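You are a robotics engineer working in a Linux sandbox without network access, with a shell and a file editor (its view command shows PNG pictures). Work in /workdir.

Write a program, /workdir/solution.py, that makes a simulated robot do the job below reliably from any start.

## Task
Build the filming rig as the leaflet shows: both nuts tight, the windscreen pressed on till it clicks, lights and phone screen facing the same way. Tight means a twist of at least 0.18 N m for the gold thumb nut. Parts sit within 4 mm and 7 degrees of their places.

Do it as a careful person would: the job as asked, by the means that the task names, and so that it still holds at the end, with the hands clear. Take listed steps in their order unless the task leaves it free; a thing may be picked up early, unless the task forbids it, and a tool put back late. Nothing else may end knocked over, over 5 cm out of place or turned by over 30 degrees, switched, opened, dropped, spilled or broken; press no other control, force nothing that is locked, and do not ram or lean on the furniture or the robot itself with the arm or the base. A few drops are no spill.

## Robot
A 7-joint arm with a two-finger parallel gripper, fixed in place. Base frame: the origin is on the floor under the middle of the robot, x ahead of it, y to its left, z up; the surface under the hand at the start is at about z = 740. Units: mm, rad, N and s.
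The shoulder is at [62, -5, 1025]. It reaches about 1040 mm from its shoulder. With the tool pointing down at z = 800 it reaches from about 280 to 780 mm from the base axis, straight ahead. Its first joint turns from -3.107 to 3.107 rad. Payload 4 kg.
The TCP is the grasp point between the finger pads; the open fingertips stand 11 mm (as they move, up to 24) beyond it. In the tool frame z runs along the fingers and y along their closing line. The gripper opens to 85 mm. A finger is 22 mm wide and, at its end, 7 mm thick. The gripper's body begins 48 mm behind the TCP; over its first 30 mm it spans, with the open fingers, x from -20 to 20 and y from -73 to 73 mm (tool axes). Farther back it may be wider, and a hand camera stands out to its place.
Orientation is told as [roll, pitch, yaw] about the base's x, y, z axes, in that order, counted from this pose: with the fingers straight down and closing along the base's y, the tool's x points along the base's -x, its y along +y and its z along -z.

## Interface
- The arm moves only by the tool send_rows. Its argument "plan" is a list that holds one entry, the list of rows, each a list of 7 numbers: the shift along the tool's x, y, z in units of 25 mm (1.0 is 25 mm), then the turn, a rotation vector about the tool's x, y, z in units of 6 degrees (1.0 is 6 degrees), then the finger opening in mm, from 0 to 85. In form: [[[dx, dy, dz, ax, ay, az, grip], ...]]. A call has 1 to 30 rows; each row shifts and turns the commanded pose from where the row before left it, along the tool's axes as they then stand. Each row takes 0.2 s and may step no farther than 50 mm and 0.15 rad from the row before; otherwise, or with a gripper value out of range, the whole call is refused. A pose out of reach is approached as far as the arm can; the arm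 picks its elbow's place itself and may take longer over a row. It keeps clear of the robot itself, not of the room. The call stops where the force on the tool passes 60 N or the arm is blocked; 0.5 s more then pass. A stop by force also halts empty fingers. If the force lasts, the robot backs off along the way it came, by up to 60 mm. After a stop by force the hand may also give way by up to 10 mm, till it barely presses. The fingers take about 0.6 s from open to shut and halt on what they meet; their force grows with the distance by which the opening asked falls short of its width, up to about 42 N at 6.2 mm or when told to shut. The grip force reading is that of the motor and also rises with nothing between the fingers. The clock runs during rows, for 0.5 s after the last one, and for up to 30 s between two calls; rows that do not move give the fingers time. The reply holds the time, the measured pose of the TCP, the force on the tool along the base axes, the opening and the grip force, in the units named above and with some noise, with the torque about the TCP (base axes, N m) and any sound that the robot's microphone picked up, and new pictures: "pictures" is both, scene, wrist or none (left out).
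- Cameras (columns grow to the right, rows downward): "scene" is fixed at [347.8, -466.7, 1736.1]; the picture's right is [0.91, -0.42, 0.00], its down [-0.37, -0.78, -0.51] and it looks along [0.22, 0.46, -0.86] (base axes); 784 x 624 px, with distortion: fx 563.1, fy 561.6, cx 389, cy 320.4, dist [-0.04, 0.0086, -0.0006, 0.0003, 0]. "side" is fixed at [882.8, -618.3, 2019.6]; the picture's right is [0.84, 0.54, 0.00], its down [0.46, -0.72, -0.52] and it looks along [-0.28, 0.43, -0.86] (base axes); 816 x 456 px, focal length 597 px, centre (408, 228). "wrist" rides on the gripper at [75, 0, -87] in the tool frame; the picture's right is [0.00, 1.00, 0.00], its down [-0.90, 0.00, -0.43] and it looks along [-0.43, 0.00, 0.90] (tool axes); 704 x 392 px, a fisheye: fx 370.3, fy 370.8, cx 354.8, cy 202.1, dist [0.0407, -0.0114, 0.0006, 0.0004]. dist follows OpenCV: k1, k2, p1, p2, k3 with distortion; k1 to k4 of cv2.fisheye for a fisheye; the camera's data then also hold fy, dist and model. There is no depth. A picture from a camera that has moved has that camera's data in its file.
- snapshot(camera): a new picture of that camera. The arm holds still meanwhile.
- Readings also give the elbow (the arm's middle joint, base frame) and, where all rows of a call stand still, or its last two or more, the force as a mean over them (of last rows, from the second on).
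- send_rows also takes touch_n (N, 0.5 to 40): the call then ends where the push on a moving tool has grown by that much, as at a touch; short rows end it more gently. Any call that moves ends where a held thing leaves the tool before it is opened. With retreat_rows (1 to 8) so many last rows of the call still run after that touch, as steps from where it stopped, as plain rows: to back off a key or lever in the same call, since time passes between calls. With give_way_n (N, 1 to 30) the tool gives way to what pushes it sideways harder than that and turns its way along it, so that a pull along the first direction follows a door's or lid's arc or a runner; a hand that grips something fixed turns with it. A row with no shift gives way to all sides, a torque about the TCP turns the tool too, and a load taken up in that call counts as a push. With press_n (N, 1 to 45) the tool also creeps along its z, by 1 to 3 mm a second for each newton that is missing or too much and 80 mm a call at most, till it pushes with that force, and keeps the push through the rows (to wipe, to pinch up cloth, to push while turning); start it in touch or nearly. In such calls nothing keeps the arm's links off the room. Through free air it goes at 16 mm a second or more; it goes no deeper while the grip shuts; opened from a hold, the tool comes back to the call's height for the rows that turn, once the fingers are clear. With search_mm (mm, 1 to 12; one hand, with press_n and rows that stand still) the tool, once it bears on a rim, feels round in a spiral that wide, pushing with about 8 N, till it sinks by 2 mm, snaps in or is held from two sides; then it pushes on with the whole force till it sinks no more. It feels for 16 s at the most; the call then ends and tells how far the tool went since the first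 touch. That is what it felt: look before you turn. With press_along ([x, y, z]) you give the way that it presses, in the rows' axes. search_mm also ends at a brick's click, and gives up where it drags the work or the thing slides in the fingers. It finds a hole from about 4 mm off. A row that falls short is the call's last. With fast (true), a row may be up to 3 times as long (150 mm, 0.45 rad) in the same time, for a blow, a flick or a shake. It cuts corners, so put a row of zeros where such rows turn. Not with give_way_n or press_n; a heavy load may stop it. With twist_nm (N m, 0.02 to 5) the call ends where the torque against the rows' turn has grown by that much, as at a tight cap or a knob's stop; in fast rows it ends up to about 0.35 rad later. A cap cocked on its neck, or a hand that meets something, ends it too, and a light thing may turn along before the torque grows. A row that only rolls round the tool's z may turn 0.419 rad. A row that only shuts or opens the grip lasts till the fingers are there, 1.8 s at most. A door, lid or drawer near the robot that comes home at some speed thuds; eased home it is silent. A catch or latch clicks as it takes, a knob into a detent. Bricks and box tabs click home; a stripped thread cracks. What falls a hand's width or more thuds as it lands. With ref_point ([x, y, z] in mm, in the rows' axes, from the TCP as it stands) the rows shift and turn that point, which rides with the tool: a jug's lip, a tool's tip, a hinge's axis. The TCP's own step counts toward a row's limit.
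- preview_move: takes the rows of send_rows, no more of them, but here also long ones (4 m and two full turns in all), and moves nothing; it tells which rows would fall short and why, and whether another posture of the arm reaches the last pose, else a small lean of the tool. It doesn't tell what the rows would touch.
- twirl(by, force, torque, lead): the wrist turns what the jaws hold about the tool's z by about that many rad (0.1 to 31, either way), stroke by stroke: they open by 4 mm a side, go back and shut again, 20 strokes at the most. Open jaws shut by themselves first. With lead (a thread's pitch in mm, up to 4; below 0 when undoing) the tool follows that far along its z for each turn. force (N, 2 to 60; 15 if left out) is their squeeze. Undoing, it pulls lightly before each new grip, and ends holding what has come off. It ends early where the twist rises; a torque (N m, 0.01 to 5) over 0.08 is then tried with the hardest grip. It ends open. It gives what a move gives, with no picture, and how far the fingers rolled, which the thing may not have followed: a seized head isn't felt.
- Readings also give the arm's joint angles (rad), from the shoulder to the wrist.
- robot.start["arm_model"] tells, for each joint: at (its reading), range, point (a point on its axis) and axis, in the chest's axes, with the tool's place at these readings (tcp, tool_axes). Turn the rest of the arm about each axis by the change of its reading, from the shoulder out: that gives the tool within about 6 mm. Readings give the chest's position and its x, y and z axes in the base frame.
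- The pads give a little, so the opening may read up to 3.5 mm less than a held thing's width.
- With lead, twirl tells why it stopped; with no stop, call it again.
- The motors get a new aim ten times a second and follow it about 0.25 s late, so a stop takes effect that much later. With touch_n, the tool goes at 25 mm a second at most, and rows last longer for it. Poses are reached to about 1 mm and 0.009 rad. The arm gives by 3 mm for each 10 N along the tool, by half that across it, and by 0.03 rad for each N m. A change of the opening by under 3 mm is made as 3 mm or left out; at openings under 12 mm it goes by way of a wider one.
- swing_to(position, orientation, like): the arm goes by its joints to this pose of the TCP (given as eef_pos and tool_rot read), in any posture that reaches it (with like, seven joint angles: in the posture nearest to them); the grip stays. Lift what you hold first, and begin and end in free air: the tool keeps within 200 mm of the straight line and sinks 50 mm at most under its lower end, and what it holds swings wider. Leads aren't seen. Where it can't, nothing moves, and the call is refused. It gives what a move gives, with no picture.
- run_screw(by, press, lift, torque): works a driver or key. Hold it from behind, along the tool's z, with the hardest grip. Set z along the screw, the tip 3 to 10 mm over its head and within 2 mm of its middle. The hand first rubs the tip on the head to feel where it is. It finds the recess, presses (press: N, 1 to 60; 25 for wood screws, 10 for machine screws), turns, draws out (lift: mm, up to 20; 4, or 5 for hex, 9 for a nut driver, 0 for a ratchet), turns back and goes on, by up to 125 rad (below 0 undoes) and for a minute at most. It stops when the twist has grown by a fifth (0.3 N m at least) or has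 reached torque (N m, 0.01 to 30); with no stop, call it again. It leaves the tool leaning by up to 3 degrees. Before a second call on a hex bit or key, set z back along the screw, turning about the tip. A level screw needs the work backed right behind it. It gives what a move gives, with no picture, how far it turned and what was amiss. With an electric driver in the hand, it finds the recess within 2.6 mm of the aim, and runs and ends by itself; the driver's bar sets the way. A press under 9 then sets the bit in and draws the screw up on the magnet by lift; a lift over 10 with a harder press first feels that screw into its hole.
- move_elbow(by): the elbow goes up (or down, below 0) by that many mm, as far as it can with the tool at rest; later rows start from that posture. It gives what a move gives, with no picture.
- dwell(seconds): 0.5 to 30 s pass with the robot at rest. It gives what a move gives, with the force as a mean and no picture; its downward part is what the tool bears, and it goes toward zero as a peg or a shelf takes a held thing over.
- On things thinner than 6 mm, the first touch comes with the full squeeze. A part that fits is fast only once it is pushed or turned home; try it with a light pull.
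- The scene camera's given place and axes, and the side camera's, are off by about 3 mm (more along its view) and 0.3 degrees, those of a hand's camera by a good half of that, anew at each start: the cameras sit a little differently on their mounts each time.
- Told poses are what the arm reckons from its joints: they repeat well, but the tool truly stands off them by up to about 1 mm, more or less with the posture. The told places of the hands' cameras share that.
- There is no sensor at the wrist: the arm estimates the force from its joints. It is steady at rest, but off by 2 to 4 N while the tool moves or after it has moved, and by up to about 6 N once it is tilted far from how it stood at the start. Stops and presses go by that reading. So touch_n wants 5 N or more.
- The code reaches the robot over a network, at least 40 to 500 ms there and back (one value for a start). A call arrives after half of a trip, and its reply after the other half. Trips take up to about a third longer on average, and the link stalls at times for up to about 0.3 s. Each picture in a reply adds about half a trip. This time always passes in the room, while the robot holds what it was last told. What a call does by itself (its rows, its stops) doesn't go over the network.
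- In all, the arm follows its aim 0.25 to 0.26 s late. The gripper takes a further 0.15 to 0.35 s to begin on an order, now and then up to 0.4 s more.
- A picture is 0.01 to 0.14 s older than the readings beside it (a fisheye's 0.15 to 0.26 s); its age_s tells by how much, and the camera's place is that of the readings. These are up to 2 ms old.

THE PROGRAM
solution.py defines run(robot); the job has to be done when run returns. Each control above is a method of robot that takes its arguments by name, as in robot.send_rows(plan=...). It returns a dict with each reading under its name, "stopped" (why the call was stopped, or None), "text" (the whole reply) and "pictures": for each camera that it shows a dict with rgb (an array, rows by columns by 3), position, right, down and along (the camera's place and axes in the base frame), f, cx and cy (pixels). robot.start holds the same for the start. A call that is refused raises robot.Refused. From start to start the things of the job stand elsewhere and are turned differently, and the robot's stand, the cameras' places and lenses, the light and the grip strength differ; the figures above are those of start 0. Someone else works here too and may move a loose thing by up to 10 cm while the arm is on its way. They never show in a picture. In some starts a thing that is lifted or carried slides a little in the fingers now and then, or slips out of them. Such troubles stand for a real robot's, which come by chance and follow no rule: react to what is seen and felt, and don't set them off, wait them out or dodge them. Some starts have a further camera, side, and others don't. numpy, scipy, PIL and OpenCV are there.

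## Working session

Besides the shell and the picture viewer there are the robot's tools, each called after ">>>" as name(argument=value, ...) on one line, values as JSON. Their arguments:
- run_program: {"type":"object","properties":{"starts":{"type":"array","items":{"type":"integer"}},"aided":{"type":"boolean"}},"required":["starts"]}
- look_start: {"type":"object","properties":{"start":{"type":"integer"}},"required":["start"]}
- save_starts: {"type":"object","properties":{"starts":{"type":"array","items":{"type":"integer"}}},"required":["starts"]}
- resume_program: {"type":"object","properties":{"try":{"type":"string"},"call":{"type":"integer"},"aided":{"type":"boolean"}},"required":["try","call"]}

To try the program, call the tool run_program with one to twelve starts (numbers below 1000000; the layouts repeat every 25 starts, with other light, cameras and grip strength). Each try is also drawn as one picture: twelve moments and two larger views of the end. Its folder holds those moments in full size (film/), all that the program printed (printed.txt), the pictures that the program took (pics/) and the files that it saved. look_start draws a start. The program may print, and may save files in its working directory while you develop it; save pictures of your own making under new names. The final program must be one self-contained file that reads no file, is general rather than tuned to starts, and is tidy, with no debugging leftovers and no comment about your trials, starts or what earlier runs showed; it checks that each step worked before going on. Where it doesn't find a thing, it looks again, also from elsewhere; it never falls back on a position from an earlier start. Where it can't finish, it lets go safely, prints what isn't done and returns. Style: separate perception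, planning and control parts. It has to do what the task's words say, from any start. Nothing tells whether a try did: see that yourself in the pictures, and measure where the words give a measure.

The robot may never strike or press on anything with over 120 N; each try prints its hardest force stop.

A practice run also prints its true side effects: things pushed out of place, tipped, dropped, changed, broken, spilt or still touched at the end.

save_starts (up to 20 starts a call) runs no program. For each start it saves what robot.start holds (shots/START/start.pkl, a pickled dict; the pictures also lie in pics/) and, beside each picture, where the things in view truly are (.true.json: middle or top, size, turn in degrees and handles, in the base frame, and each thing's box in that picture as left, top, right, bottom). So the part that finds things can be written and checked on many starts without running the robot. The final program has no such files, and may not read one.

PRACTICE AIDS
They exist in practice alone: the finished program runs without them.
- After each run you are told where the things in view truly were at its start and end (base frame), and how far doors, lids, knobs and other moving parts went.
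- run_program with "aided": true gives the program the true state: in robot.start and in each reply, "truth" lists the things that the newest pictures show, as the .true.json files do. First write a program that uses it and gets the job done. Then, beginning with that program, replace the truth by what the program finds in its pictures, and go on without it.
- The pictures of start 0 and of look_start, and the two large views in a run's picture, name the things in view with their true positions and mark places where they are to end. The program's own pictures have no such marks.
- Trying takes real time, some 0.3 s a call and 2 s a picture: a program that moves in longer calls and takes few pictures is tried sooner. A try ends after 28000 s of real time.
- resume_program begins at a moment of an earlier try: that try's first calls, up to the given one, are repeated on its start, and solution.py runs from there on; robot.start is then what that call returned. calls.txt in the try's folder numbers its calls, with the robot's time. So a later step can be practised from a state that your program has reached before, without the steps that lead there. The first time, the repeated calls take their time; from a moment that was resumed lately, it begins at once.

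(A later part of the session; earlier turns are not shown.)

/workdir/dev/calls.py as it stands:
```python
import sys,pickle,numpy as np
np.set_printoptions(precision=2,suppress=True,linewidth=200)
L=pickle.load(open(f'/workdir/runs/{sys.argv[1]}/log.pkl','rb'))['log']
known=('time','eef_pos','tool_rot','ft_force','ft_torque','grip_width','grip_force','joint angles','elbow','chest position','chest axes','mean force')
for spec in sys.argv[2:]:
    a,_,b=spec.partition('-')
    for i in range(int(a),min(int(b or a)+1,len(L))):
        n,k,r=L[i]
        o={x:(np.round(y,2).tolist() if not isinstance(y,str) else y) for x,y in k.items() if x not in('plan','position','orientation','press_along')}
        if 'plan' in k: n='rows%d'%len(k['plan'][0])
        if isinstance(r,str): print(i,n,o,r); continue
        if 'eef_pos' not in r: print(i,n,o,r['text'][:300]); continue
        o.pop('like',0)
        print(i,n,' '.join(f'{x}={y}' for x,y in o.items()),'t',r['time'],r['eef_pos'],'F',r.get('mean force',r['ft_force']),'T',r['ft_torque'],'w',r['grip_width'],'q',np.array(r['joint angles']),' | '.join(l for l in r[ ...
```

>>> run_program(starts=[266,267,268,269,270,271,272,273,274,275])

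```text
start 266: the program ran to its end; ended at 1558 s after 600 calls; force stops 0; side effects: none; picture: runs/045_start266/film.png
truly, at the start (base frame, mm): filming rig base middle [414.0, -464.0, 786.0], turned -137.0 degrees; white battery pack middle [393.0, -248.0, 752.0], turned 100.0 degrees; pink rig bar middle [486.0, -533.0, 748.0], turned -136.0 degrees; stand ring light middle [130.0, -777.0, 827.0], turned 134.0 degrees; blue phone cradle middle [369.0, -801.0, 773.0], turned -54.0 degrees; grey fill light middle [206.0, -409.0, 751.0], turned 19.0 degrees; red microphone mount middle [37.0, -650.0, 760.0], turned -114.0 degrees; black pop shield middle [324.0, -588.0, 806.0], turned 134.0 degrees; purple phone middle [680.0, -164.0, 814.0], turned -34.0 degrees; yellow light filter middle [641.0, -222.0, 780.0], turned -34.0 degrees; silver pencil microphone middle [616.0, -260.0, 797.0], turned -34.0 degrees; gold thumb nut middle [146.0, -497.0, 747.0], turned 125.0 degrees; gold thumb nut middle [194.0, -537.0, 747.0], turned 15.0 degrees; orange windscreen middle [659.0, 6.0, 760.0], turned -13.0 degrees; slotted block middle [646.0, -214.0, 752.0], turned 56.0 degrees
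truly, at the end (base frame, mm): filming rig base middle [403.0, -453.0, 786.0], turned -147.0 degrees; white battery pack middle [403.0, -453.0, 766.0], turned 33.0 degrees; pink rig bar middle [403.0, -453.0, 814.0], turned -147.0 degrees; stand ring light middle [254.0, -550.0, 887.0], turned 33.0 degrees; blue phone cradle middle [403.0, -452.0, 840.0], turned 33.0 degrees; grey fill light middle [552.0, -355.0, 847.0], turned 33.0 degrees; red microphone mount middle [511.0, -401.0, 837.0], turned 33.0 degrees; black pop shield middle [524.0, -421.0, 894.0], turned 33.0 degrees; purple phone middle [403.0, -452.0, 912.0], turned 33.0 degrees; yellow light filter middle [556.0, -360.0, 876.0], turned 33.0 degrees; silver pencil microphone middle [502.0, -387.0, 889.0], turned -27.0 degrees; gold thumb nut middle [344.0, -491.0, 829.0], turned 127.0 degrees; gold thumb nut middle [461.0, -415.0, 829.0], turned 3.0 degrees; orange windscreen middle [502.0, -387.0, 936.0], turned -67.0 degrees; filming rig leaflet middle [643.0, -625.0, 873.0], turned -124.0 degrees; peg block middle [227.0, -682.0, 751.0], turned -136.0 degrees
[600] The rig is built.

start 267: the program ran to its end; ended at 1294 s after 404 calls; force stops 0; side effects: none; picture: runs/045_start267/film.png
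truly, at the start (base frame, mm): filming rig base middle [526.0, 89.0, 786.0], turned 63.0 degrees; white battery pack middle [684.0, 371.0, 752.0], turned -31.0 degrees; pink rig bar middle [668.0, 90.0, 748.0], turned -88.0 degrees; stand ring light middle [597.0, -365.0, 827.0], turned 180.0 degrees; blue phone cradle middle [437.0, -189.0, 773.0], turned 19.0 degrees; grey fill light middle [721.0, -381.0, 751.0], turned -96.0 degrees; red microphone mount middle [333.0, 40.0, 760.0], turned -153.0 degrees; black pop shield middle [597.0, -95.0, 806.0], turned 180.0 degrees; purple phone middle [564.0, 391.0, 814.0], turned 10.0 degrees; yellow light filter middle [576.0, 322.0, 780.0], turned 10.0 degrees; silver pencil microphone middle [584.0, 277.0, 797.0], turned 10.0 degrees; gold thumb nut middle [415.0, -265.0, 747.0], turned -172.0 degrees; gold thumb nut middle [743.0, -33.0, 747.0], turned -175.0 degrees; orange windscreen middle [464.0, 331.0, 760.0], turned 88.0 degrees; slotted block middle [575.0, 331.0, 752.0], turned 100.0 degrees
truly, at the end (base frame, mm): filming rig base middle [526.0, 89.0, 786.0], turned 63.0 degrees; white battery pack middle [526.0, 89.0, 766.0], turned 63.0 degrees; pink rig bar middle [526.0, 88.0, 814.0], turned -117.0 degrees; stand ring light middle [445.0, -70.0, 887.0], turned 62.0 degrees; blue phone cradle middle [526.0, 88.0, 840.0], turned 63.0 degrees; grey fill light middle [608.0, 247.0, 847.0], turned 63.0 degrees; red microphone mount middle [593.0, 186.0, 837.0], turned 63.0 degrees; black pop shield middle [615.0, 175.0, 894.0], turned -117.0 degrees; purple phone middle [525.0, 89.0, 912.0], turned 63.0 degrees; yellow light filter middle [613.0, 244.0, 876.0], turned 62.0 degrees; silver pencil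 microphone middle [579.0, 193.0, 889.0], turned 4.0 degrees; gold thumb nut middle [558.0, 151.0, 829.0], turned 168.0 degrees; gold thumb nut middle [494.0, 26.0, 829.0], turned 179.0 degrees; orange windscreen middle [579.0, 193.0, 936.0], turned 62.0 degrees; filming rig leaflet middle [876.0, 28.0, 873.0], turned -88.0 degrees; peg block middle [597.0, -230.0, 751.0], turned -90.0 degrees
[404] The rig is built.

start 268: the program ran to its end; ended at 1250 s after 435 calls; force stops 0; side effects: none; picture: runs/045_start268/film.png
truly, at the start (base frame, mm): filming rig base middle [357.0, 378.0, 786.0], turned 56.0 degrees; white battery pack middle [179.0, 449.0, 752.0], turned -40.0 degrees; pink rig bar middle [458.0, 558.0, 748.0], turned -43.0 degrees; stand ring light middle [716.0, 200.0, 827.0], turned -135.0 degrees; blue phone cradle middle [658.0, 327.0, 773.0], turned -55.0 degrees; grey fill light middle [736.0, 144.0, 751.0], turned 128.0 degrees; red microphone mount middle [470.0, 160.0, 760.0], turned -15.0 degrees; black pop shield middle [525.0, 390.0, 806.0], turned -135.0 degrees; purple phone middle [122.0, 826.0, 814.0], turned 37.0 degrees; yellow light filter middle [163.0, 770.0, 780.0], turned 37.0 degrees; silver pencil microphone middle [191.0, 733.0, 797.0], turned 37.0 degrees; gold thumb nut middle [447.0, 248.0, 747.0], turned -165.0 degrees; gold thumb nut middle [528.0, 277.0, 747.0], turned -126.0 degrees; orange windscreen middle [84.0, 622.0, 760.0], turned -90.0 degrees
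truly, at the end (base frame, mm): filming rig base middle [357.0, 378.0, 786.0], turned 56.0 degrees; white battery pack middle [357.0, 379.0, 766.0], turned -124.0 degrees; pink rig bar middle [356.0, 379.0, 814.0], turned -125.0 degrees; stand ring light middle [256.0, 232.0, 887.0], turned 56.0 degrees; blue phone cradle middle [357.0, 379.0, 840.0], turned -125.0 degrees; grey fill light middle [458.0, 525.0, 847.0], turned 55.0 degrees; red microphone mount middle [437.0, 467.0, 837.0], turned 55.0 degrees; black pop shield middle [457.0, 453.0, 894.0], turned -124.0 degrees; purple phone middle [357.0, 379.0, 912.0], turned 56.0 degrees; yellow light filter middle [463.0, 522.0, 876.0], turned 55.0 degrees; silver pencil microphone middle [424.0, 476.0, 889.0], turned 27.0 degrees; gold thumb nut middle [396.0, 436.0, 829.0], turned 176.0 degrees; gold thumb nut middle [317.0, 321.0, 829.0], turned -142.0 degrees; orange windscreen middle [424.0, 476.0, 936.0], turned -90.0 degrees; filming rig leaflet middle [488.0, 796.0, 873.0], turned -31.0 degrees; peg block middle [620.0, 295.0, 751.0], turned -45.0 degrees
[435] The rig is built.

start 269: the program ran to its end; ended at 1409 s after 460 calls; force stops 0; side effects: none; picture: runs/045_start269/film.png
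truly, at the start (base frame, mm): filming rig base middle [427.0, 189.0, 786.0], turned 116.0 degrees; white battery pack middle [518.0, 576.0, 752.0], turned -76.0 degrees; pink rig bar middle [723.0, 160.0, 748.0], turned -92.0 degrees; stand ring light middle [640.0, -209.0, 827.0], turned -174.0 degrees; blue phone cradle middle [356.0, -58.0, 773.0], turned 120.0 degrees; grey fill light middle [632.0, 157.0, 751.0], turned 69.0 degrees; red microphone mount middle [478.0, -36.0, 760.0], turned -61.0 degrees; black pop shield middle [613.0, 59.0, 806.0], turned -174.0 degrees; purple phone middle [614.0, 522.0, 814.0], turned 6.0 degrees; yellow light filter middle [622.0, 452.0, 780.0], turned 6.0 degrees; silver pencil microphone middle [627.0, 407.0, 797.0], turned 6.0 degrees; gold thumb nut middle [767.0, -134.0, 747.0], turned 99.0 degrees; gold thumb nut middle [560.0, 272.0, 747.0], turned 119.0 degrees; orange windscreen middle [418.0, 377.0, 760.0], turned 135.0 degrees; peg block middle [627.0, -75.0, 751.0], turned -84.0 degrees
truly, at the end (base frame, mm): filming rig base middle [427.0, 189.0, 786.0], turned 117.0 degrees; white battery pack middle [427.0, 189.0, 766.0], turned -63.0 degrees; pink rig bar middle [427.0, 189.0, 814.0], turned -63.0 degrees; stand ring light middle [347.0, 348.0, 887.0], turned -64.0 degrees; blue phone cradle middle [427.0, 188.0, 840.0], turned 117.0 degrees; grey fill light middle [506.0, 29.0, 847.0], turned -63.0 degrees; red microphone mount middle [466.0, 76.0, 837.0], turned -64.0 degrees; black pop shield middle [444.0, 65.0, 894.0], turned 116.0 degrees; purple phone middle [427.0, 188.0, 912.0], turned -63.0 degrees; yellow light filter middle [501.0, 26.0, 876.0], turned -63.0 degrees; silver pencil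 microphone middle [479.0, 83.0, 889.0], turned -5.0 degrees; gold thumb nut middle [395.0, 252.0, 829.0], turned -157.0 degrees; gold thumb nut middle [458.0, 126.0, 829.0], turned 102.0 degrees; orange windscreen middle [479.0, 83.0, 936.0], turned 127.0 degrees; peg block middle [626.0, -75.0, 751.0], turned -84.0 degrees; filming rig leaflet middle [875.0, 262.0, 873.0], turned -90.0 degrees
[460] The rig is built.

start 270: the program ran to its end; ended at 1165 s after 389 calls; force stops 0; side effects: none; picture: runs/045_start270/film.png
truly, at the start (base frame, mm): filming rig base middle [442.0, 136.0, 786.0], turned 162.0 degrees; white battery pack middle [573.0, 314.0, 752.0], turned -102.0 degrees; pink rig bar middle [667.0, 112.0, 748.0], turned -90.0 degrees; stand ring light middle [597.0, -315.0, 827.0], turned -180.0 degrees; blue phone cradle middle [462.0, -234.0, 773.0], turned 168.0 degrees; grey fill light middle [439.0, -331.0, 751.0], turned -70.0 degrees; red microphone mount middle [407.0, -132.0, 760.0], turned -70.0 degrees; black pop shield middle [597.0, -45.0, 806.0], turned -180.0 degrees; purple phone middle [564.0, 549.0, 814.0], turned 6.0 degrees; yellow light filter middle [571.0, 479.0, 780.0], turned 6.0 degrees; silver pencil microphone middle [576.0, 434.0, 797.0], turned 6.0 degrees; gold thumb nut middle [756.0, -65.0, 747.0], turned -151.0 degrees; gold thumb nut middle [524.0, -15.0, 747.0], turned 33.0 degrees; orange windscreen middle [659.0, 415.0, 760.0], turned 75.0 degrees; peg block middle [597.0, -180.0, 751.0], turned -90.0 degrees
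truly, at the end (base frame, mm): filming rig base middle [442.0, 135.0, 786.0], turned 162.0 degrees; white battery pack middle [442.0, 136.0, 766.0], turned 162.0 degrees; pink rig bar middle [442.0, 136.0, 814.0], turned 162.0 degrees; stand ring light middle [273.0, 192.0, 887.0], turned -18.0 degrees; blue phone cradle middle [442.0, 136.0, 840.0], turned -19.0 degrees; grey fill light middle [611.0, 79.0, 847.0], turned -18.0 degrees; red microphone mount middle [549.0, 84.0, 837.0], turned -18.0 degrees; black pop shield middle [542.0, 61.0, 894.0], turned 162.0 degrees; purple phone middle [442.0, 136.0, 912.0], turned -19.0 degrees; yellow light filter middle [610.0, 73.0, 876.0], turned -17.0 degrees; silver pencil microphone middle [555.0, 99.0, 889.0], turned -18.0 degrees; gold thumb nut middle [375.0, 158.0, 829.0], turned -155.0 degrees; gold thumb nut middle [508.0, 113.0, 829.0], turned 28.0 degrees; orange windscreen middle [555.0, 99.0, 936.0], turned 89.0 degrees; peg block middle [597.0, -180.0, 751.0], turned -90.0 degrees
[389] The rig is built.

start 271: the program ran to its end; ended at 1180 s after 409 calls; force stops 0; side effects: none; picture: runs/045_start271/film.png
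truly, at the start (base frame, mm): filming rig base middle [570.0, 139.0, 786.0], turned 179.0 degrees; white battery pack middle [420.0, 292.0, 752.0], turned 47.0 degrees; pink rig bar middle [744.0, 108.0, 748.0], turned -89.0 degrees; stand ring light middle [632.0, -340.0, 827.0], turned -177.0 degrees; blue phone cradle middle [720.0, -433.0, 773.0], turned -141.0 degrees; grey fill light middle [781.0, -234.0, 750.0], turned 36.0 degrees; red microphone mount middle [440.0, 7.0, 760.0], turned 123.0 degrees; black pop shield middle [620.0, -70.0, 806.0], turned -177.0 degrees; purple phone middle [627.0, 460.0, 814.0], turned -1.0 degrees; yellow light filter middle [625.0, 390.0, 780.0], turned -1.0 degrees; silver pencil microphone middle [625.0, 344.0, 797.0], turned -1.0 degrees; gold thumb nut middle [697.0, -159.0, 747.0], turned -173.0 degrees; gold thumb nut middle [483.0, -100.0, 747.0], turned 167.0 degrees; orange windscreen middle [718.0, 423.0, 760.0], turned -134.0 degrees; peg block middle [626.0, -205.0, 751.0], turned -87.0 degrees
truly, at the end (base frame, mm): filming rig base middle [570.0, 140.0, 786.0], turned 179.0 degrees; white battery pack middle [570.0, 140.0, 766.0], turned -1.0 degrees; pink rig bar middle [570.0, 140.0, 814.0], turned -1.0 degrees; stand ring light middle [748.0, 137.0, 887.0], turned 179.0 degrees; blue phone cradle middle [570.0, 140.0, 840.0], turned -1.0 degrees; grey fill light middle [392.0, 145.0, 847.0], turned 178.0 degrees; red microphone mount middle [452.0, 158.0, 837.0], turned 179.0 degrees; black pop shield middle [453.0, 183.0, 894.0], turned 179.0 degrees; purple phone middle [571.0, 140.0, 912.0], turned 179.0 degrees; yellow light filter middle [392.0, 151.0, 876.0], turned -2.0 degrees; silver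 pencil microphone middle [452.0, 142.0, 889.0], turned -1.0 degrees; gold thumb nut middle [500.0, 141.0, 829.0], turned 172.0 degrees; gold thumb nut middle [640.0, 139.0, 829.0], turned 144.0 degrees; orange windscreen middle [452.0, 142.0, 936.0], turned -103.0 degrees; peg block middle [626.0, -205.0, 751.0], turned -87.0 degrees; filming rig leaflet middle [886.0, 159.0, 873.0], turned -87.0 degrees
[409] The rig is built.

start 272: the program ran to its end; ended at 1271 s after 433 calls; force stops 0; side effects: none; picture: runs/045_start272/film.png
truly, at the start (base frame, mm): filming rig base middle [509.0, 221.0, 786.0], turned 59.0 degrees; white battery pack middle [461.0, 397.0, 752.0], turned -169.0 degrees; pink rig bar middle [734.0, 294.0, 748.0], turned 91.0 degrees; stand ring light middle [736.0, -227.0, 827.0], turned -168.0 degrees; blue phone cradle middle [539.0, 71.0, 773.0], turned -6.0 degrees; grey fill light middle [638.0, -325.0, 751.0], turned 46.0 degrees; red microphone mount middle [567.0, -51.0, 760.0], turned -123.0 degrees; black pop shield middle [680.0, 37.0, 806.0], turned -168.0 degrees; purple phone middle [603.0, 510.0, 814.0], turned 12.0 degrees; yellow light filter middle [617.0, 442.0, 780.0], turned 12.0 degrees; silver pencil microphone middle [626.0, 397.0, 797.0], turned 12.0 degrees; gold thumb nut middle [467.0, -217.0, 747.0], turned 3.0 degrees; gold thumb nut middle [504.0, -98.0, 747.0], turned -128.0 degrees; orange windscreen middle [779.0, 620.0, 760.0], turned -13.0 degrees; peg block middle [708.0, -95.0, 751.0], turned -78.0 degrees
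truly, at the end (base frame, mm): filming rig base middle [524.0, 214.0, 786.0], turned 50.0 degrees; white battery pack middle [524.0, 214.0, 766.0], turned -130.0 degrees; pink rig bar middle [523.0, 214.0, 814.0], turned 50.0 degrees; stand ring light middle [409.0, 77.0, 887.0], turned 50.0 degrees; blue phone cradle middle [524.0, 214.0, 840.0], turned -130.0 degrees; grey fill light middle [638.0, 350.0, 847.0], turned 51.0 degrees; red microphone mount middle [612.0, 294.0, 837.0], turned 50.0 degrees; black pop shield middle [630.0, 279.0, 894.0], turned -130.0 degrees; purple phone middle [523.0, 214.0, 912.0], turned 50.0 degrees; yellow light filter middle [643.0, 347.0, 876.0], turned 50.0 degrees; silver pencil microphone middle [600.0, 305.0, 889.0], turned 21.0 degrees; gold thumb nut middle [569.0, 268.0, 829.0], turned -26.0 degrees; gold thumb nut middle [479.0, 161.0, 829.0], turned -156.0 degrees; orange windscreen middle [600.0, 305.0, 936.0], turned -81.0 degrees; filming rig leaflet middle [936.0, 110.0, 873.0], turned -82.0 degrees; peg block middle [708.0, -95.0, 751.0], turned -78.0 degrees
[433] The rig is built.

start 273: the program ran to its end; ended at 2068 s after 667 calls; force stops 0; side effects: none; picture: runs/045_start273/film.png
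truly, at the start (base frame, mm): filming rig base middle [498.0, 313.0, 786.0], turned -71.0 degrees; white battery pack middle [761.0, 596.0, 752.0], turned 60.0 degrees; pink rig bar middle [695.0, 315.0, 748.0], turned -94.0 degrees; stand ring light middle [653.0, -216.0, 827.0], turned -172.0 degrees; blue phone cradle middle [451.0, -209.0, 773.0], turned 178.0 degrees; grey fill light middle [667.0, -36.0, 780.0], turned -46.0 degrees; red microphone mount middle [369.0, -125.0, 760.0], turned -72.0 degrees; black pop shield middle [615.0, 51.0, 806.0], turned -172.0 degrees; purple phone middle [530.0, 597.0, 814.0], turned -25.0 degrees; yellow light filter middle [500.0, 534.0, 780.0], turned -25.0 degrees; silver pencil microphone middle [480.0, 493.0, 797.0], turned -25.0 degrees; gold thumb nut middle [578.0, 117.0, 747.0], turned -33.0 degrees; gold thumb nut middle [536.0, -137.0, 747.0], turned 162.0 degrees; orange windscreen middle [404.0, 671.0, 760.0], turned -163.0 degrees; peg block middle [634.0, -83.0, 751.0], turned -82.0 degrees; white cube charger middle [505.0, -535.0, 758.0], turned -75.0 degrees
truly, at the end (base frame, mm): filming rig base middle [498.0, 313.0, 786.0], turned -71.0 degrees; white battery pack middle [498.0, 313.0, 766.0], turned 109.0 degrees; pink rig bar middle [498.0, 313.0, 814.0], turned -71.0 degrees; stand ring light middle [438.0, 480.0, 887.0], turned -71.0 degrees; blue phone cradle middle [497.0, 313.0, 840.0], turned -71.0 degrees; grey fill light middle [556.0, 144.0, 847.0], turned -70.0 degrees; red microphone mount middle [522.0, 196.0, 837.0], turned -71.0 degrees; black pop shield middle [615.0, 51.0, 806.0], turned -172.0 degrees; purple phone middle [497.0, 313.0, 912.0], turned -71.0 degrees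; yellow light filter middle [492.0, -596.0, 775.0], turned -113.0 degrees; silver pencil microphone middle [537.0, 201.0, 889.0], turned -71.0 degrees; gold thumb nut middle [521.0, 247.0, 829.0], turned -24.0 degrees; gold thumb nut middle [474.0, 379.0, 829.0], turned 138.0 degrees; orange windscreen middle [404.0, 671.0, 760.0], turned -163.0 degrees; filming rig leaflet middle [862.0, 132.0, 873.0], turned -92.0 degrees; slotted block middle [504.0, 542.0, 752.0], turned 65.0 degrees
[667] Not done: these parts are not fitted: light filter (step 6), pop shield (step 7), windscreen (step 7).

start 274: the program ran to its end; ended at 1581 s after 551 calls; force stops 0; side effects: none; picture: runs/045_start274/film.png
truly, at the start (base frame, mm): filming rig base middle [554.0, 40.0, 786.0], turned -90.0 degrees; white battery pack middle [399.0, 107.0, 752.0], turned -23.0 degrees; pink rig bar middle [688.0, 49.0, 748.0], turned -83.0 degrees; stand ring light middle [597.0, -415.0, 827.0], turned 180.0 degrees; blue phone cradle middle [437.0, -20.0, 773.0], turned -98.0 degrees; grey fill light middle [479.0, -397.0, 751.0], turned -70.0 degrees; red microphone mount middle [506.0, -276.0, 760.0], turned 108.0 degrees; black pop shield middle [597.0, -145.0, 806.0], turned 180.0 degrees; purple phone middle [594.0, 367.0, 814.0], turned -13.0 degrees; yellow light filter middle [577.0, 299.0, 780.0], turned -13.0 degrees; silver pencil microphone middle [567.0, 254.0, 797.0], turned -13.0 degrees; gold thumb nut middle [683.0, -223.0, 747.0], turned 90.0 degrees; gold thumb nut middle [531.0, -115.0, 747.0], turned 7.0 degrees; orange windscreen middle [720.0, 318.0, 760.0], turned -114.0 degrees; peg block middle [597.0, -280.0, 751.0], turned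 -90.0 degrees
truly, at the end (base frame, mm): filming rig base middle [568.0, 43.0, 786.0], turned -99.0 degrees; white battery pack middle [568.0, 43.0, 766.0], turned -99.0 degrees; pink rig bar middle [569.0, 43.0, 814.0], turned -99.0 degrees; stand ring light middle [540.0, -133.0, 887.0], turned 81.0 degrees; blue phone cradle middle [568.0, 43.0, 840.0], turned -99.0 degrees; grey fill light middle [597.0, 219.0, 847.0], turned 81.0 degrees; red microphone mount middle [603.0, 157.0, 837.0], turned 81.0 degrees; black pop shield middle [627.0, 153.0, 894.0], turned 81.0 degrees; purple phone middle [568.0, 44.0, 912.0], turned 81.0 degrees; yellow light filter middle [603.0, 218.0, 876.0], turned 81.0 degrees; silver pencil microphone middle [587.0, 160.0, 889.0], turned -16.0 degrees; gold thumb nut middle [557.0, -27.0, 829.0], turned 59.0 degrees; gold thumb nut middle [579.0, 112.0, 829.0], turned 19.0 degrees; orange windscreen middle [587.0, 160.0, 936.0], turned -118.0 degrees; filming rig leaflet middle [888.0, 36.0, 873.0], turned -90.0 degrees; peg block middle [597.0, -280.0, 751.0], turned -90.0 degrees
[551] The rig is built.

start 275: the program ran to its end; ended at 1245 s after 422 calls; force stops 0; side effects: none; picture: runs/045_start275/film.png
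truly, at the start (base frame, mm): filming rig base middle [517.0, 259.0, 786.0], turned -175.0 degrees; white battery pack middle [485.0, 477.0, 752.0], turned 11.0 degrees; pink rig bar middle [707.0, 115.0, 748.0], turned -87.0 degrees; stand ring light middle [597.0, -315.0, 827.0], turned 180.0 degrees; blue phone cradle middle [460.0, -249.0, 773.0], turned 67.0 degrees; grey fill light middle [493.0, -3.0, 751.0], turned -13.0 degrees; red microphone mount middle [675.0, -370.0, 760.0], turned -108.0 degrees; black pop shield middle [597.0, -45.0, 806.0], turned 180.0 degrees; purple phone middle [602.0, 494.0, 814.0], turned 17.0 degrees; yellow light filter middle [622.0, 427.0, 780.0], turned 17.0 degrees; silver pencil microphone middle [635.0, 383.0, 797.0], turned 17.0 degrees; gold thumb nut middle [660.0, -162.0, 747.0], turned 88.0 degrees; gold thumb nut middle [707.0, -177.0, 747.0], turned -169.0 degrees; orange windscreen middle [654.0, 560.0, 760.0], turned -175.0 degrees; peg block middle [597.0, -180.0, 751.0], turned -90.0 degrees
truly, at the end (base frame, mm): filming rig base middle [517.0, 259.0, 786.0], turned -175.0 degrees; white battery pack middle [517.0, 259.0, 766.0], turned -175.0 degrees; pink rig bar middle [518.0, 260.0, 814.0], turned -175.0 degrees; stand ring light middle [695.0, 275.0, 887.0], turned -176.0 degrees; blue phone cradle middle [518.0, 260.0, 840.0], turned -175.0 degrees; grey fill light middle [341.0, 245.0, 847.0], turned -175.0 degrees; red microphone mount middle [399.0, 265.0, 837.0], turned -176.0 degrees; black pop shield middle [397.0, 289.0, 894.0], turned -176.0 degrees; purple phone middle [517.0, 259.0, 912.0], turned -175.0 degrees; yellow light filter middle [340.0, 251.0, 876.0], turned 5.0 degrees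; silver pencil microphone middle [400.0, 249.0, 889.0], turned 1.0 degrees; gold thumb nut middle [448.0, 253.0, 829.0], turned 84.0 degrees; gold thumb nut middle [587.0, 265.0, 829.0], turned -175.0 degrees; orange windscreen middle [400.0, 249.0, 936.0], turned -145.0 degrees; slotted block middle [619.0, 435.0, 752.0], turned 107.0 degrees; filming rig leaflet middle [872.0, 45.0, 873.0], turned -82.0 degrees
[422] The rig is built.
```

```bash
cd /workdir && grep -v "^\[[0-9]*\]   " runs/045_start273/notes.txt | tail -60; for r in runs/045_*; do echo $r $(grep -c Setback $r/notes.txt); grep Setback $r/notes.txt | head -8; done
```

```text
[40] take thumb nut cost 0.0 w 28 tilt 0 up-tilt 0
[51] lay down
[60] === seat 0 battery t 147.5 cpu 84.56
[60] take battery cost 0.01 w 46 tilt 8 up-tilt 8
[101] === seat 1 bar t 224.7 cpu 86.82
[101] take bar cost 0.16 w 30 tilt 7 up-tilt 8
[124] === seat 2 thumb nut t 267.3 cpu 90.61
[124] take thumb nut cost 0.0 w 28 tilt 0 up-tilt 0
[148] === seat 3 thumb nut t 511.2 cpu 93.36
[148] take thumb nut cost 0.0 w 28 tilt 0 up-tilt 0
[173] === seat 4 microphone mount t 758.3 cpu 95.74
[173] take microphone mount cost 0.02 w 32 tilt 9 up-tilt 23
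[197] === seat 5 fill light t 807.0 cpu 98.15
[197] take fill light cost 0.08 w 62 tilt 18 up-tilt 8
[222] === seat 6 phone cradle t 853.7 cpu 101.34
[222] take phone cradle cost 0.0 w 77 tilt 0 up-tilt 0
[247] === seat 7 ring light t 903.3 cpu 106.46
[247] take ring light cost 0.0 w 18.4 tilt 0 up-tilt 0
[273] === seat 8 microphone t 950.8 cpu 108.53
[273] take microphone cost 1.1 w 21.6 tilt 45 up-tilt 45
[301] === seat 9 phone t 1006.7 cpu 113.11
[301] take phone cost 0.06 w 68 tilt 15 up-tilt 15
[326] === seat 10 light filter t 1058.1 cpu 115.72
[326] take light filter cost 0.01 w 3 tilt 8 up-tilt 8
[338] Setback: there is no free way.
[382] Setback: the light filter sits badly in the fingers.
[382] PARK
[387] SOUND thud, thud
[388] Setback: the light filter slipped out of the fingers.
[395] REVIEW
[404] REFUSED swing_to it found no way there; nothing moved
[421] === seat 10 light filter t 1293.3 cpu 192.81
[421] Setback: no way was found to take the light filter.
[421] REVIEW
[430] REFUSED swing_to it found no way there; nothing moved
[456] === seat 10 light filter t 1407.0 cpu 232.94
[456] Setback: no way was found to take the light filter.
[456] REVIEW
[465] REFUSED swing_to it found no way there; nothing moved
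[491] === seat 10 light filter t 1514.5 cpu 279.53
[491] Setback: no way was found to take the light filter.
[491] REVIEW
[500] REFUSED swing_to it found no way there; nothing moved
[526] === seat 10 light filter t 1629.1 cpu 329.98
[526] Setback: no way was found to take the light filter.
[526] REVIEW
[535] REFUSED swing_to it found no way there; nothing moved
[561] === seat 10 light filter t 1737.3 cpu 376.09
[561] Setback: no way was found to take the light filter.
[561] REVIEW
[570] REFUSED swing_to it found no way there; nothing moved
[596] === seat 10 light filter t 1840.0 cpu 417.13
[596] Setback: no way was found to take the light filter.
[596] REVIEW
[605] REFUSED swing_to it found no way there; nothing moved
[631] === seat 10 light filter t 1948.2 cpu 461.6
[631] Setback: no way was found to take the light filter.
[631] REVIEW
[640] REFUSED swing_to it found no way there; nothing moved
[667] Not done: these parts are not fitted: light filter (step 6), pop shield (step 7), windscreen (step 7).
runs/045_start266 3
[108] Setback: the battery does not go home.
[195] Setback: the battery does not go home.
[313] Setback: the fingers missed the thumb nut.
runs/045_start267 0
runs/045_start268 0
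runs/045_start269 0
runs/045_start270 0
runs/045_start271 1
[166] Setback: the fill light slipped out of the fingers.
runs/045_start272 0
runs/045_start273 10
[338] Setback: there is no free way.
[382] Setback: the light filter sits badly in the fingers.
[388] Setback: the light filter slipped out of the fingers.
[421] Setback: no way was found to take the light filter.
[456] Setback: no way was found to take the light filter.
[491] Setback: no way was found to take the light filter.
[526] Setback: no way was found to take the light filter.
[561] Setback: no way was found to take the light filter.
runs/045_start274 2
[106] Setback: the battery does not go home.
[387] Setback: the microphone slipped out of the fingers.
runs/045_start275 0
```

View /workdir/runs/045_start273/film.png

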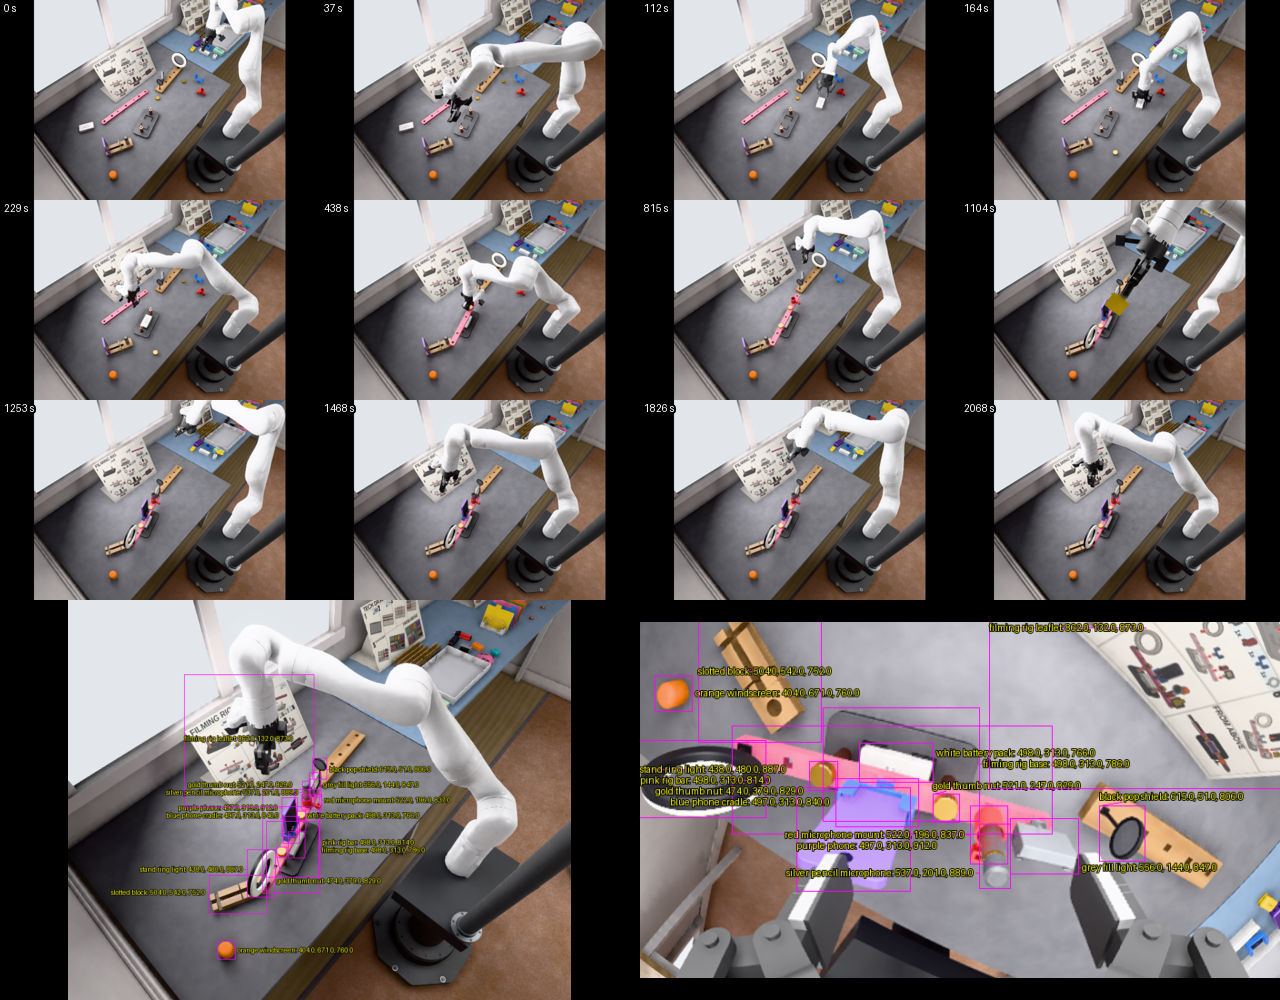

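```bash
cd /workdir && export OMP_NUM_THREADS=1 OPENBLAS_NUM_THREADS=1 && awk -F'[][]' '$2>=326 && $2<=396' runs/045_start273/notes.txt | cut -c1-170; python3 dev/calls.py 045_start273 326-390 | cut -c1-220
```

```text
[326]   seated phone 0.72(0.87/0.94/44) [-0.34 -0.41  1.35] [-0.6  -0.04  0.17] 
[326] === seat 10 light filter t 1058.1 cpu 115.72
[326] take light filter cost 0.01 w 3 tilt 8 up-tilt 8
[332]   refit light filter 0.55(0.68/0.87/84) [-1.    0.08  0.02] [-0.05  0.01  0.03] 
[334]   refit light filter 0.70(0.80/0.90/166) [ 0.16 -0.25  0.22] [-0.12  0.04  0.03] 
[336]   width 2.6
[337]   learn [-0.02 -0.14  0.  ] [ 0.14 -0.03  0.06] 
[338] Setback: there is no free way.
[340]   load  [-0.1   0.02  0.  ] [-0.01 -0.03  0.02] 
[340]   host slotted block 0.78(0.82/0.99/122) [-0.62 -0.51  0.41] [ 0.18  0.24 -0.02] 
[342]   load  [-0.13  0.01  0.  ] [-0.   -0.04  0.02] 
[342]   host slotted block 0.83(0.86/0.99/245) [-0.03 -0.05 -0.02] [ 0.2   0.2  -0.03] 
[344]   enter False ((0, 0),) [False, False] short 17.89 [-0.33  0.41]
[350]   SHOWN [ 0.78  0.15 -0.54] [-0.14  0.09 -0.13] 
[354]   load SLIP [-0.56  0.03  5.27] [-0.02  0.02  0.06] 
[354]   host slotted block 0.83(0.85/0.99/367) [-0.04  0.05 -0.15] [ 0.11  0.15 -0.03] 
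[359]   SHOWN [-3.65 -0.21  6.03] [ 0.19 -2.84 -0.13] 
[363]   load SLIP [ 0.16 -0.02  3.7 ] [-0.02 -0.01 -0.05] 
[363]   host slotted block 0.82(0.84/0.99/367) [-0.08  0.02 -0.08] [-0.   -0.01 -0.03] 
[368]   SHOWN [-2.89 -0.25  4.62] [ 0.19 -2.51 -0.25] 
[371]   load  [ 0.01 -0.39 -0.  ] [ 0.08  0.01 -0.22] 
[371]   host slotted block 0.81(0.83/0.99/366) [-0.03  0.09 -0.03] [-0.03  0.07  0.02] 
[374]     push 0 felt 0.0 over floor 19.9
[374]   enter False ((0, 0),) [True, False] short 20.9 [-0.25  0.83]
[377]   load SLIP [-6.51  0.07  0.9 ] [-0.05 -4.99 -0.01] 
[377]   host slotted block 0.83(0.85/0.99/366) [ 0.02 -0.05  0.16] [-0.04  0.06  0.06] 
[382]   SHOWN [-5.36  0.07  3.21] [-0.02 -4.83  0.04] 
[382] Setback: the light filter sits badly in the fingers.
[382] PARK
[387] SOUND thud, thud
[388] Setback: the light filter slipped out of the fingers.
[395]   NEAR light filter 0.00(0.00/0.00/0) [ -525.48    -8.66 -1263.78] tilt 0 
[395] REVIEW
326 rows2 pictures=wrist t 1058.1 [481.3, 306.8, 1010.9] F [-0.11, 1.06, -2.99] T [0.12, -0.18, -0.11] w 76.5 q [ 0.67  0.35 -0.01  1.58  0.11  0.95 -0.41] joints allow a turn about the tool's z of: [3.665, -4.189]
327 rows2  t 1060.3 [481.3, 306.8, 1011.0] F [-0.09, 1.07, -2.99] T [0.13, -0.18, -0.14] w 19.2 q [ 0.67  0.35 -0.01  1.58  0.11  0.95 -0.41] joints allow a turn about the tool's z of: [3.665, -4.189]
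328 rows1  t 1061.3 [481.2, 307.0, 1041.6] F [-1.6, -0.5, -1.5] T [0.0, -0.52, -0.2] w 19.2 q [ 0.67  0.33 -0.02  1.51  0.1   1.04 -0.39] joints allow a turn about the tool's z of: [3.665, -4.189]
329 swing_to  t 1063.6 [494.2, 405.0, 1049.4] F [-0.6, 0.0, 0.1] T [-0.1, -0.34, -0.15] w 19.2 q [ 0.75  0.62  0.01  0.98 -0.01  1.43 -0.83] 
330 swing_to  t 1065.8 [467.4, 479.4, 1041.1] F [-1.3, -0.6, -0.3] T [0.04, -0.26, -0.02] w 19.2 q [ 0.81  0.9   0.03  0.47 -0.15  1.8  -1.27] 
331 rows4  t 1067.4 [499.8, 511.4, 944.7] F [-2.3, -0.3, 0.2] T [-0.25, -0.57, -0.07] w 19.2 q [ 0.81  1.08  0.04  0.4  -0.16  1.7  -1.25] joints allow a turn about the tool's z of: [1.92, -4.363]
332 rows2 pictures=wrist t 1068.5 [499.7, 511.8, 944.5] F [-2.26, -0.41, 0.11] T [-0.23, -0.48, -0.05] w 19.2 q [ 0.81  1.08  0.04  0.41 -0.16  1.69 -1.25] joints allow a turn about the tool's z of: [1.92, -4.363]
333 rows3  t 1070.1 [507.5, 529.4, 869.4] F [-0.5, -0.1, 0.4] T [-0.03, -0.09, -0.1] w 19.2 q [ 0.82  1.18  0.04  0.43 -0.16  1.58 -1.24] joints allow a turn about the tool's z of: [1.92, -4.363]
334 rows2 pictures=wrist t 1071.3 [507.5, 529.4, 869.8] F [-0.85, 0.03, 0.39] T [-0.06, -0.15, -0.11] w 19.2 q [ 0.82  1.17  0.04  0.43 -0.16  1.57 -1.24] joints allow a turn about the tool's z of: [1.92, -4.363]
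335 rows7 touch_n=14 t 1074.3 [501.2, 532.8, 819.8] F [-1.4, -1.0, 1.5] T [0.11, -0.41, 0.05] w 19.2 q [ 0.83  1.19  0.03  0.55 -0.16  1.44 -1.24] joints allow a turn about the tool's z of: [1.92, -4.538]
336 rows2  t 1075.9 [501.3, 532.8, 820.2] F [-1.44, -1.02, 1.59] T [0.07, -0.4, 0.07] w 2.6 q [ 0.83  1.19  0.03  0.55 -0.16  1.44 -1.24] joints allow a turn about the tool's z of: [1.92, -4.538]
337 rows2 pictures=wrist t 1077.1 [501.3, 532.7, 820.2] F [-1.54, -1.17, 1.84] T [0.06, -0.41, 0.07] w 2.6 q [ 0.83  1.19  0.03  0.55 -0.16  1.44 -1.24] joints allow a turn about the tool's z of: [1.92, -4.538]
338 rows5  t 1078.9 [501.4, 532.8, 848.8] F [-1.8, 1.6, -2.6] T [-0.19, -0.35, -0.09] w 2.6 q [ 0.83  1.18  0.04  0.5  -0.16  1.51 -1.24] joints allow a turn about the tool's z of: [1.92, -4.538]
339 rows1  t 1081.5 [502.2, 532.5, 855.3] F [-2.2, 0.8, -0.3] T [-0.13, -0.43, -0.07] w 2.6 q [ 0.83  1.19  0.04  0.44 -0.16  1.56 -1.25] joints allow a turn about the tool's z of: [1.92, -4.363]
340 rows2 pictures=wrist t 1082.6 [502.4, 532.5, 855.7] F [-2.18, 0.18, -0.24] T [-0.06, -0.32, -0.19] w 2.6 q [ 0.83  1.19  0.04  0.44 -0.16  1.56 -1.25] joints allow a turn about the tool's z of: [1.92, -4.363]
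341 rows1  t 1084.4 [501.8, 531.9, 857.1] F [-2.0, 0.6, -0.1] T [-0.09, -0.2, -0.21] w 2.6 q [ 0.83  1.18  0.04  0.45 -0.16  1.55 -1.25] joints allow a turn about the tool's z of: [1.92, -4.363]
342 rows2 pictures=wrist t 1085.5 [501.8, 531.8, 856.6] F [-2.21, 0.23, -0.14] T [0.01, -0.24, -0.21] w 2.6 q [ 0.83  1.19  0.04  0.45 -0.16  1.55 -1.25] joints allow a turn about the tool's z of: [1.92, -4.363]
343 rows1  t 1087.3 [501.9, 531.7, 856.6] F [-2.6, -0.2, 0.5] T [0.03, -0.29, -0.24] w 2.6 q [ 0.82  1.18  0.03  0.45 -0.17  1.55 -1.25] joints allow a turn about the tool's z of: [1.92, -4.363]
344 rows19 touch_n=8 t 1090.4 [501.7, 532.4, 838.2] F [-1.4, 0.8, 2.4] T [-0.15, -0.27, 0.0] w 2.6 q [ 0.82  1.2   0.03  0.48 -0.17  1.51 -1.24] joints allow a turn about the tool's z of: [1.92, -4.538] | stopped in row 
345 rows4  t 1091.9 [501.7, 532.4, 856.3] F [-1.8, 0.3, -1.2] T [-0.01, -0.35, -0.07] w 2.6 q [ 0.82  1.19  0.03  0.45 -0.17  1.55 -1.25] joints allow a turn about the tool's z of: [1.92, -4.363]
346 rows6  t 1098.2 [480.3, 509.5, 971.0] F [-2.0, 0.4, -0.4] T [-0.21, -0.3, -0.05] w 2.6 q [ 0.82  1.03  0.03  0.43 -0.16  1.73 -1.27] joints allow a turn about the tool's z of: [1.745, -4.363]
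347 swing_to  t 1100.5 [400.3, 494.8, 1209.8] F [-1.1, -0.4, -1.3] T [0.17, 0.07, -0.22] w 2.6 q [ 0.76  0.51 -0.01  0.76 -0.39  1.57 -0.8 ] 
348 swing_to  t 1102.9 [260.2, 422.0, 1392.3] F [-1.3, 0.4, -0.7] T [-0.1, 0.0, -0.15] w 2.6 q [ 0.67 -0.01 -0.04  1.11 -0.66  1.42 -0.31] 
349 rows2 pictures=wrist t 1104.0 [260.7, 421.9, 1391.6] F [-1.86, 0.55, -1.26] T [-0.05, -0.09, -0.24] w 2.6 q [ 0.67 -0.01 -0.04  1.12 -0.66  1.42 -0.3 ] joints allow a turn about the tool's z of: [2.618, -3.316]
350 snapshot {'camera': 'scene'} taken
351 swing_to  t 1110.9 [400.7, 494.7, 1207.7] F [-1.8, -0.7, 0.9] T [0.0, -0.25, -0.06] w 2.6 q [ 0.77  0.51  0.01  0.78 -0.4   1.56 -0.79] 
352 swing_to  t 1113.2 [480.1, 510.3, 971.5] F [-2.8, 0.1, 0.1] T [-0.05, -0.33, -0.02] w 2.9 q [ 0.83  1.02  0.04  0.45 -0.17  1.72 -1.27] 
353 rows6  t 1115.2 [501.3, 532.2, 855.1] F [-1.1, -0.1, -1.0] T [-0.06, -0.25, -0.12] w 2.9 q [ 0.82  1.18  0.04  0.47 -0.17  1.54 -1.25] joints allow a turn about the tool's z of: [1.92, -4.363]
354 rows2 pictures=wrist t 1116.6 [501.4, 532.0, 855.6] F [-1.25, -0.21, -0.8] T [-0.05, -0.24, -0.12] w 2.9 q [ 0.82  1.18  0.04  0.47 -0.17  1.54 -1.25] joints allow a turn about the tool's z of: [1.92, -4.363]
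355 rows6  t 1124.1 [480.7, 510.8, 971.8] F [-1.8, 0.1, -1.1] T [-0.14, -0.27, -0.13] w 2.9 q [ 0.82  1.03  0.04  0.43 -0.17  1.73 -1.27] joints allow a turn about the tool's z of: [1.745, -4.538]
356 swing_to  t 1126.5 [400.8, 494.5, 1209.3] F [-0.4, 0.0, -1.2] T [-0.01, 0.08, -0.19] w 2.9 q [ 0.75  0.51 -0.03  0.77 -0.39  1.57 -0.8 ] 
357 swing_to  t 1128.8 [260.1, 422.0, 1391.6] F [0.1, -0.4, -0.7] T [0.17, 0.16, -0.08] w 2.6 q [ 0.67 -0.01 -0.04  1.11 -0.66  1.42 -0.3 ] 
358 rows2 pictures=wrist t 1130.0 [260.4, 422.3, 1391.4] F [0.07, -0.42, -0.71] T [0.18, 0.17, -0.07] w 2.6 q [ 0.67 -0.01 -0.04  1.11 -0.66  1.42 -0.3 ] joints allow a turn about the tool's z of: [2.618, -3.316]
359 snapshot {'camera': 'scene'} taken
360 swing_to  t 1137.2 [400.9, 493.5, 1205.7] F [-1.3, -0.4, -0.6] T [0.06, 0.13, -0.04] w 2.6 q [ 0.78  0.5   0.    0.8  -0.37  1.54 -0.8 ] 
361 swing_to  t 1139.6 [482.1, 509.8, 970.5] F [-1.9, 0.5, 1.5] T [-0.32, -0.41, 0.08] w 2.6 q [ 0.84  1.01  0.02  0.47 -0.12  1.69 -1.29] 
362 rows5  t 1141.5 [501.7, 532.0, 862.1] F [-2.0, 0.6, 0.1] T [-0.08, -0.33, -0.1] w 2.6 q [ 0.84  1.16  0.02  0.49 -0.12  1.52 -1.27] joints allow a turn about the tool's z of: [1.92, -4.538]
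363 rows2 pictures=wrist t 1142.7 [501.6, 531.8, 861.4] F [-1.86, 0.77, 0.46] T [-0.1, -0.34, -0.07] w 2.6 q [ 0.84  1.16  0.02  0.49 -0.12  1.52 -1.27] joints allow a turn about the tool's z of: [1.92, -4.538]
364 rows5  t 1150.4 [481.3, 510.0, 972.3] F [-0.4, -0.2, -0.9] T [-0.01, -0.02, -0.12] w 2.6 q [ 0.84  1.01  0.02  0.47 -0.12  1.69 -1.29] joints allow a turn about the tool's z of: [1.745, -4.538]
365 swing_to  t 1152.9 [400.5, 493.4, 1206.7] F [-1.2, 0.3, -0.6] T [-0.1, -0.06, -0.25] w 2.6 q [ 0.76  0.5  -0.03  0.79 -0.36  1.55 -0.81] 
366 swing_to  t 1155.5 [260.5, 422.0, 1391.8] F [-1.3, -0.1, -1.6] T [0.14, 0.04, -0.17] w 2.6 q [ 0.68 -0.01 -0.03  1.12 -0.66  1.42 -0.3 ] 
367 rows2 pictures=wrist t 1156.6 [260.6, 422.2, 1391.7] F [-1.39, -0.18, -1.51] T [0.12, 0.03, -0.18] w 2.6 q [ 0.68 -0.01 -0.03  1.11 -0.66  1.41 -0.3 ] joints allow a turn about the tool's z of: [2.618, -3.316]
368 snapshot {'camera': 'scene'} taken
369 swing_to  t 1164.9 [461.7, 487.5, 1061.6] F [-1.7, 0.0, -0.3] T [0.1, -0.45, -0.21] w 2.6 q [ 0.85  0.92  0.    0.35 -0.05  1.88 -1.33] 
370 rows8  t 1167.2 [501.4, 532.6, 866.8] F [-1.1, -1.4, 0.2] T [0.19, -0.31, -0.07] w 2.9 q [ 0.85  1.14  0.01  0.51 -0.06  1.51 -1.3 ] joints allow a turn about the tool's z of: [1.92, -4.538]
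371 rows2 pictures=wrist t 1168.5 [501.3, 532.1, 866.1] F [-1.41, -0.7, 0.03] T [0.06, -0.3, -0.13] w 2.9 q [ 0.85  1.14  0.01  0.51 -0.06  1.51 -1.3 ] joints allow a turn about the tool's z of: [1.92, -4.538]
372 rows1  t 1170.3 [501.3, 532.2, 866.2] F [-1.4, -0.7, 0.0] T [0.08, -0.33, -0.11] w 2.9 q [ 0.85  1.14  0.01  0.51 -0.06  1.51 -1.3 ] joints allow a turn about the tool's z of: [1.745, -4.538]
373 rows19 touch_n=8 t 1173.0 [501.1, 532.5, 850.1] F [-1.3, -0.6, 1.0] T [0.04, -0.28, -0.13] w 2.6 q [ 0.85  1.15  0.01  0.53 -0.06  1.47 -1.3 ] joints allow a turn about the tool's z of: [1.92, -4.538] | stopped in ro
374 rows1  t 1174.0 [501.2, 533.0, 850.7] F [-1.31, -0.59, 1.03] T [0.07, -0.25, -0.15] w 2.6 q [ 0.85  1.15  0.01  0.53 -0.06  1.47 -1.3 ] joints allow a turn about the tool's z of: [1.92, -4.538]
375 rows4  t 1175.5 [501.2, 532.2, 868.7] F [-2.0, 0.1, -0.9] T [0.01, -0.51, -0.12] w 2.6 q [ 0.85  1.14  0.01  0.5  -0.06  1.52 -1.3 ] joints allow a turn about the tool's z of: [1.745, -4.538]
376 rows1  t 1176.5 [501.1, 532.5, 866.3] F [-0.9, 0.5, 0.5] T [-0.07, -0.45, 0.0] w 2.6 q [ 0.85  1.14  0.01  0.5  -0.06  1.51 -1.3 ] joints allow a turn about the tool's z of: [1.745, -4.538]
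377 rows2 pictures=wrist t 1177.6 [501.1, 532.5, 866.7] F [-0.88, 0.53, 0.52] T [-0.08, -0.44, 0.01] w 2.6 q [ 0.85  1.14  0.01  0.5  -0.06  1.51 -1.3 ] joints allow a turn about the tool's z of: [1.745, -4.538]
378 rows4  t 1183.8 [491.3, 520.0, 942.2] F [-1.1, -0.1, -0.5] T [0.06, -0.05, -0.19] w 2.6 q [ 0.85  1.07  0.01  0.43 -0.06  1.67 -1.31] joints allow a turn about the tool's z of: [1.745, -4.538]
379 swing_to  t 1186.3 [409.5, 501.7, 1195.3] F [-0.6, -1.4, -1.7] T [0.36, 0.11, -0.16] w 2.6 q [ 0.78  0.53 -0.02  0.78 -0.35  1.53 -0.81] 
380 swing_to  t 1188.7 [260.3, 422.4, 1391.4] F [-0.1, 0.2, -1.9] T [0.16, 0.29, -0.03] w 2.6 q [ 0.67 -0.01 -0.05  1.12 -0.66  1.41 -0.3 ] 
381 rows2 pictures=wrist t 1189.8 [260.6, 422.6, 1391.2] F [-0.05, 0.22, -1.91] T [0.19, 0.27, -0.04] w 2.6 q [ 0.67 -0.01 -0.05  1.12 -0.66  1.41 -0.3 ] joints allow a turn about the tool's z of: [2.618, -3.316]
382 snapshot {'camera': 'scene'} taken
383 swing_to  t 1197.1 [378.3, 233.8, 1302.9] F [-1.0, -0.5, -0.7] T [0.02, -0.27, -0.14] w 2.6 q [ 0.7  -0.1  -0.05  1.25  0.15  1.49 -1.48] 
384 swing_to  t 1201.4 [436.4, 19.3, 1391.8] F [-1.1, -0.2, -1.8] T [-0.17, -0.52, -0.09] w 2.6 q [ 0.71 -0.19 -0.05  1.38  0.95  1.55 -2.66] 
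385 rows19  t 1205.0 [436.2, 19.9, 1222.9] F [0.0, 0.8, -0.9] T [0.07, -0.4, -0.36] w 2.6 q [-0.57 -0.24 -1.09  1.84  0.82  1.18 -3.06] out of reach, approached as far as the arm can: row 7 (row 7: the arm would meet the
386 rows4  t 1206.7 [436.6, 18.9, 1313.1] F [0.1, -0.3, -1.5] T [-0.08, -0.47, -0.35] w 2.6 q [-0.25 -0.38 -0.54  1.7   0.54  1.02 -2.43] joints allow a turn about the tool's z of: [0.349, -5.934]
387 swing_to  t 1208.6 [482.9, 26.0, 1324.6] F [-0.9, -0.3, 0.2] T [0.15, -0.36, 0.01] w 0.0 q [ 0.   -0.21 -0.45  1.6   0.74  1.11 -2.58] heard: thud, thud | stopped: the held thing left the tool; the commanded pose is 
388 rows4  t 1210.1 [481.9, 26.4, 1325.2] F [0.0, -0.8, -0.18] T [0.21, -0.27, -0.03] w 0.0 q [ 0.   -0.22 -0.45  1.6   0.74  1.11 -2.58] joints allow a turn about the tool's z of: [0.349, -5.76]
389 swing_to  t 1214.4 [498.5, 46.8, 1282.7] F [0.3, -0.7, 0.0] T [0.08, -0.25, 0.06] w 0.0 q [ 0.27  0.04 -0.18  1.24  0.5   1.49 -1.46] 
390 swing_to  t 1218.9 [525.2, 93.5, 1264.3] F [-2.2, -0.4, 0.0] T [0.12, -0.53, 0.02] w 0.0 q [ 0.2   0.26 -0.05  0.89  0.08  1.73 -0.21] 
```

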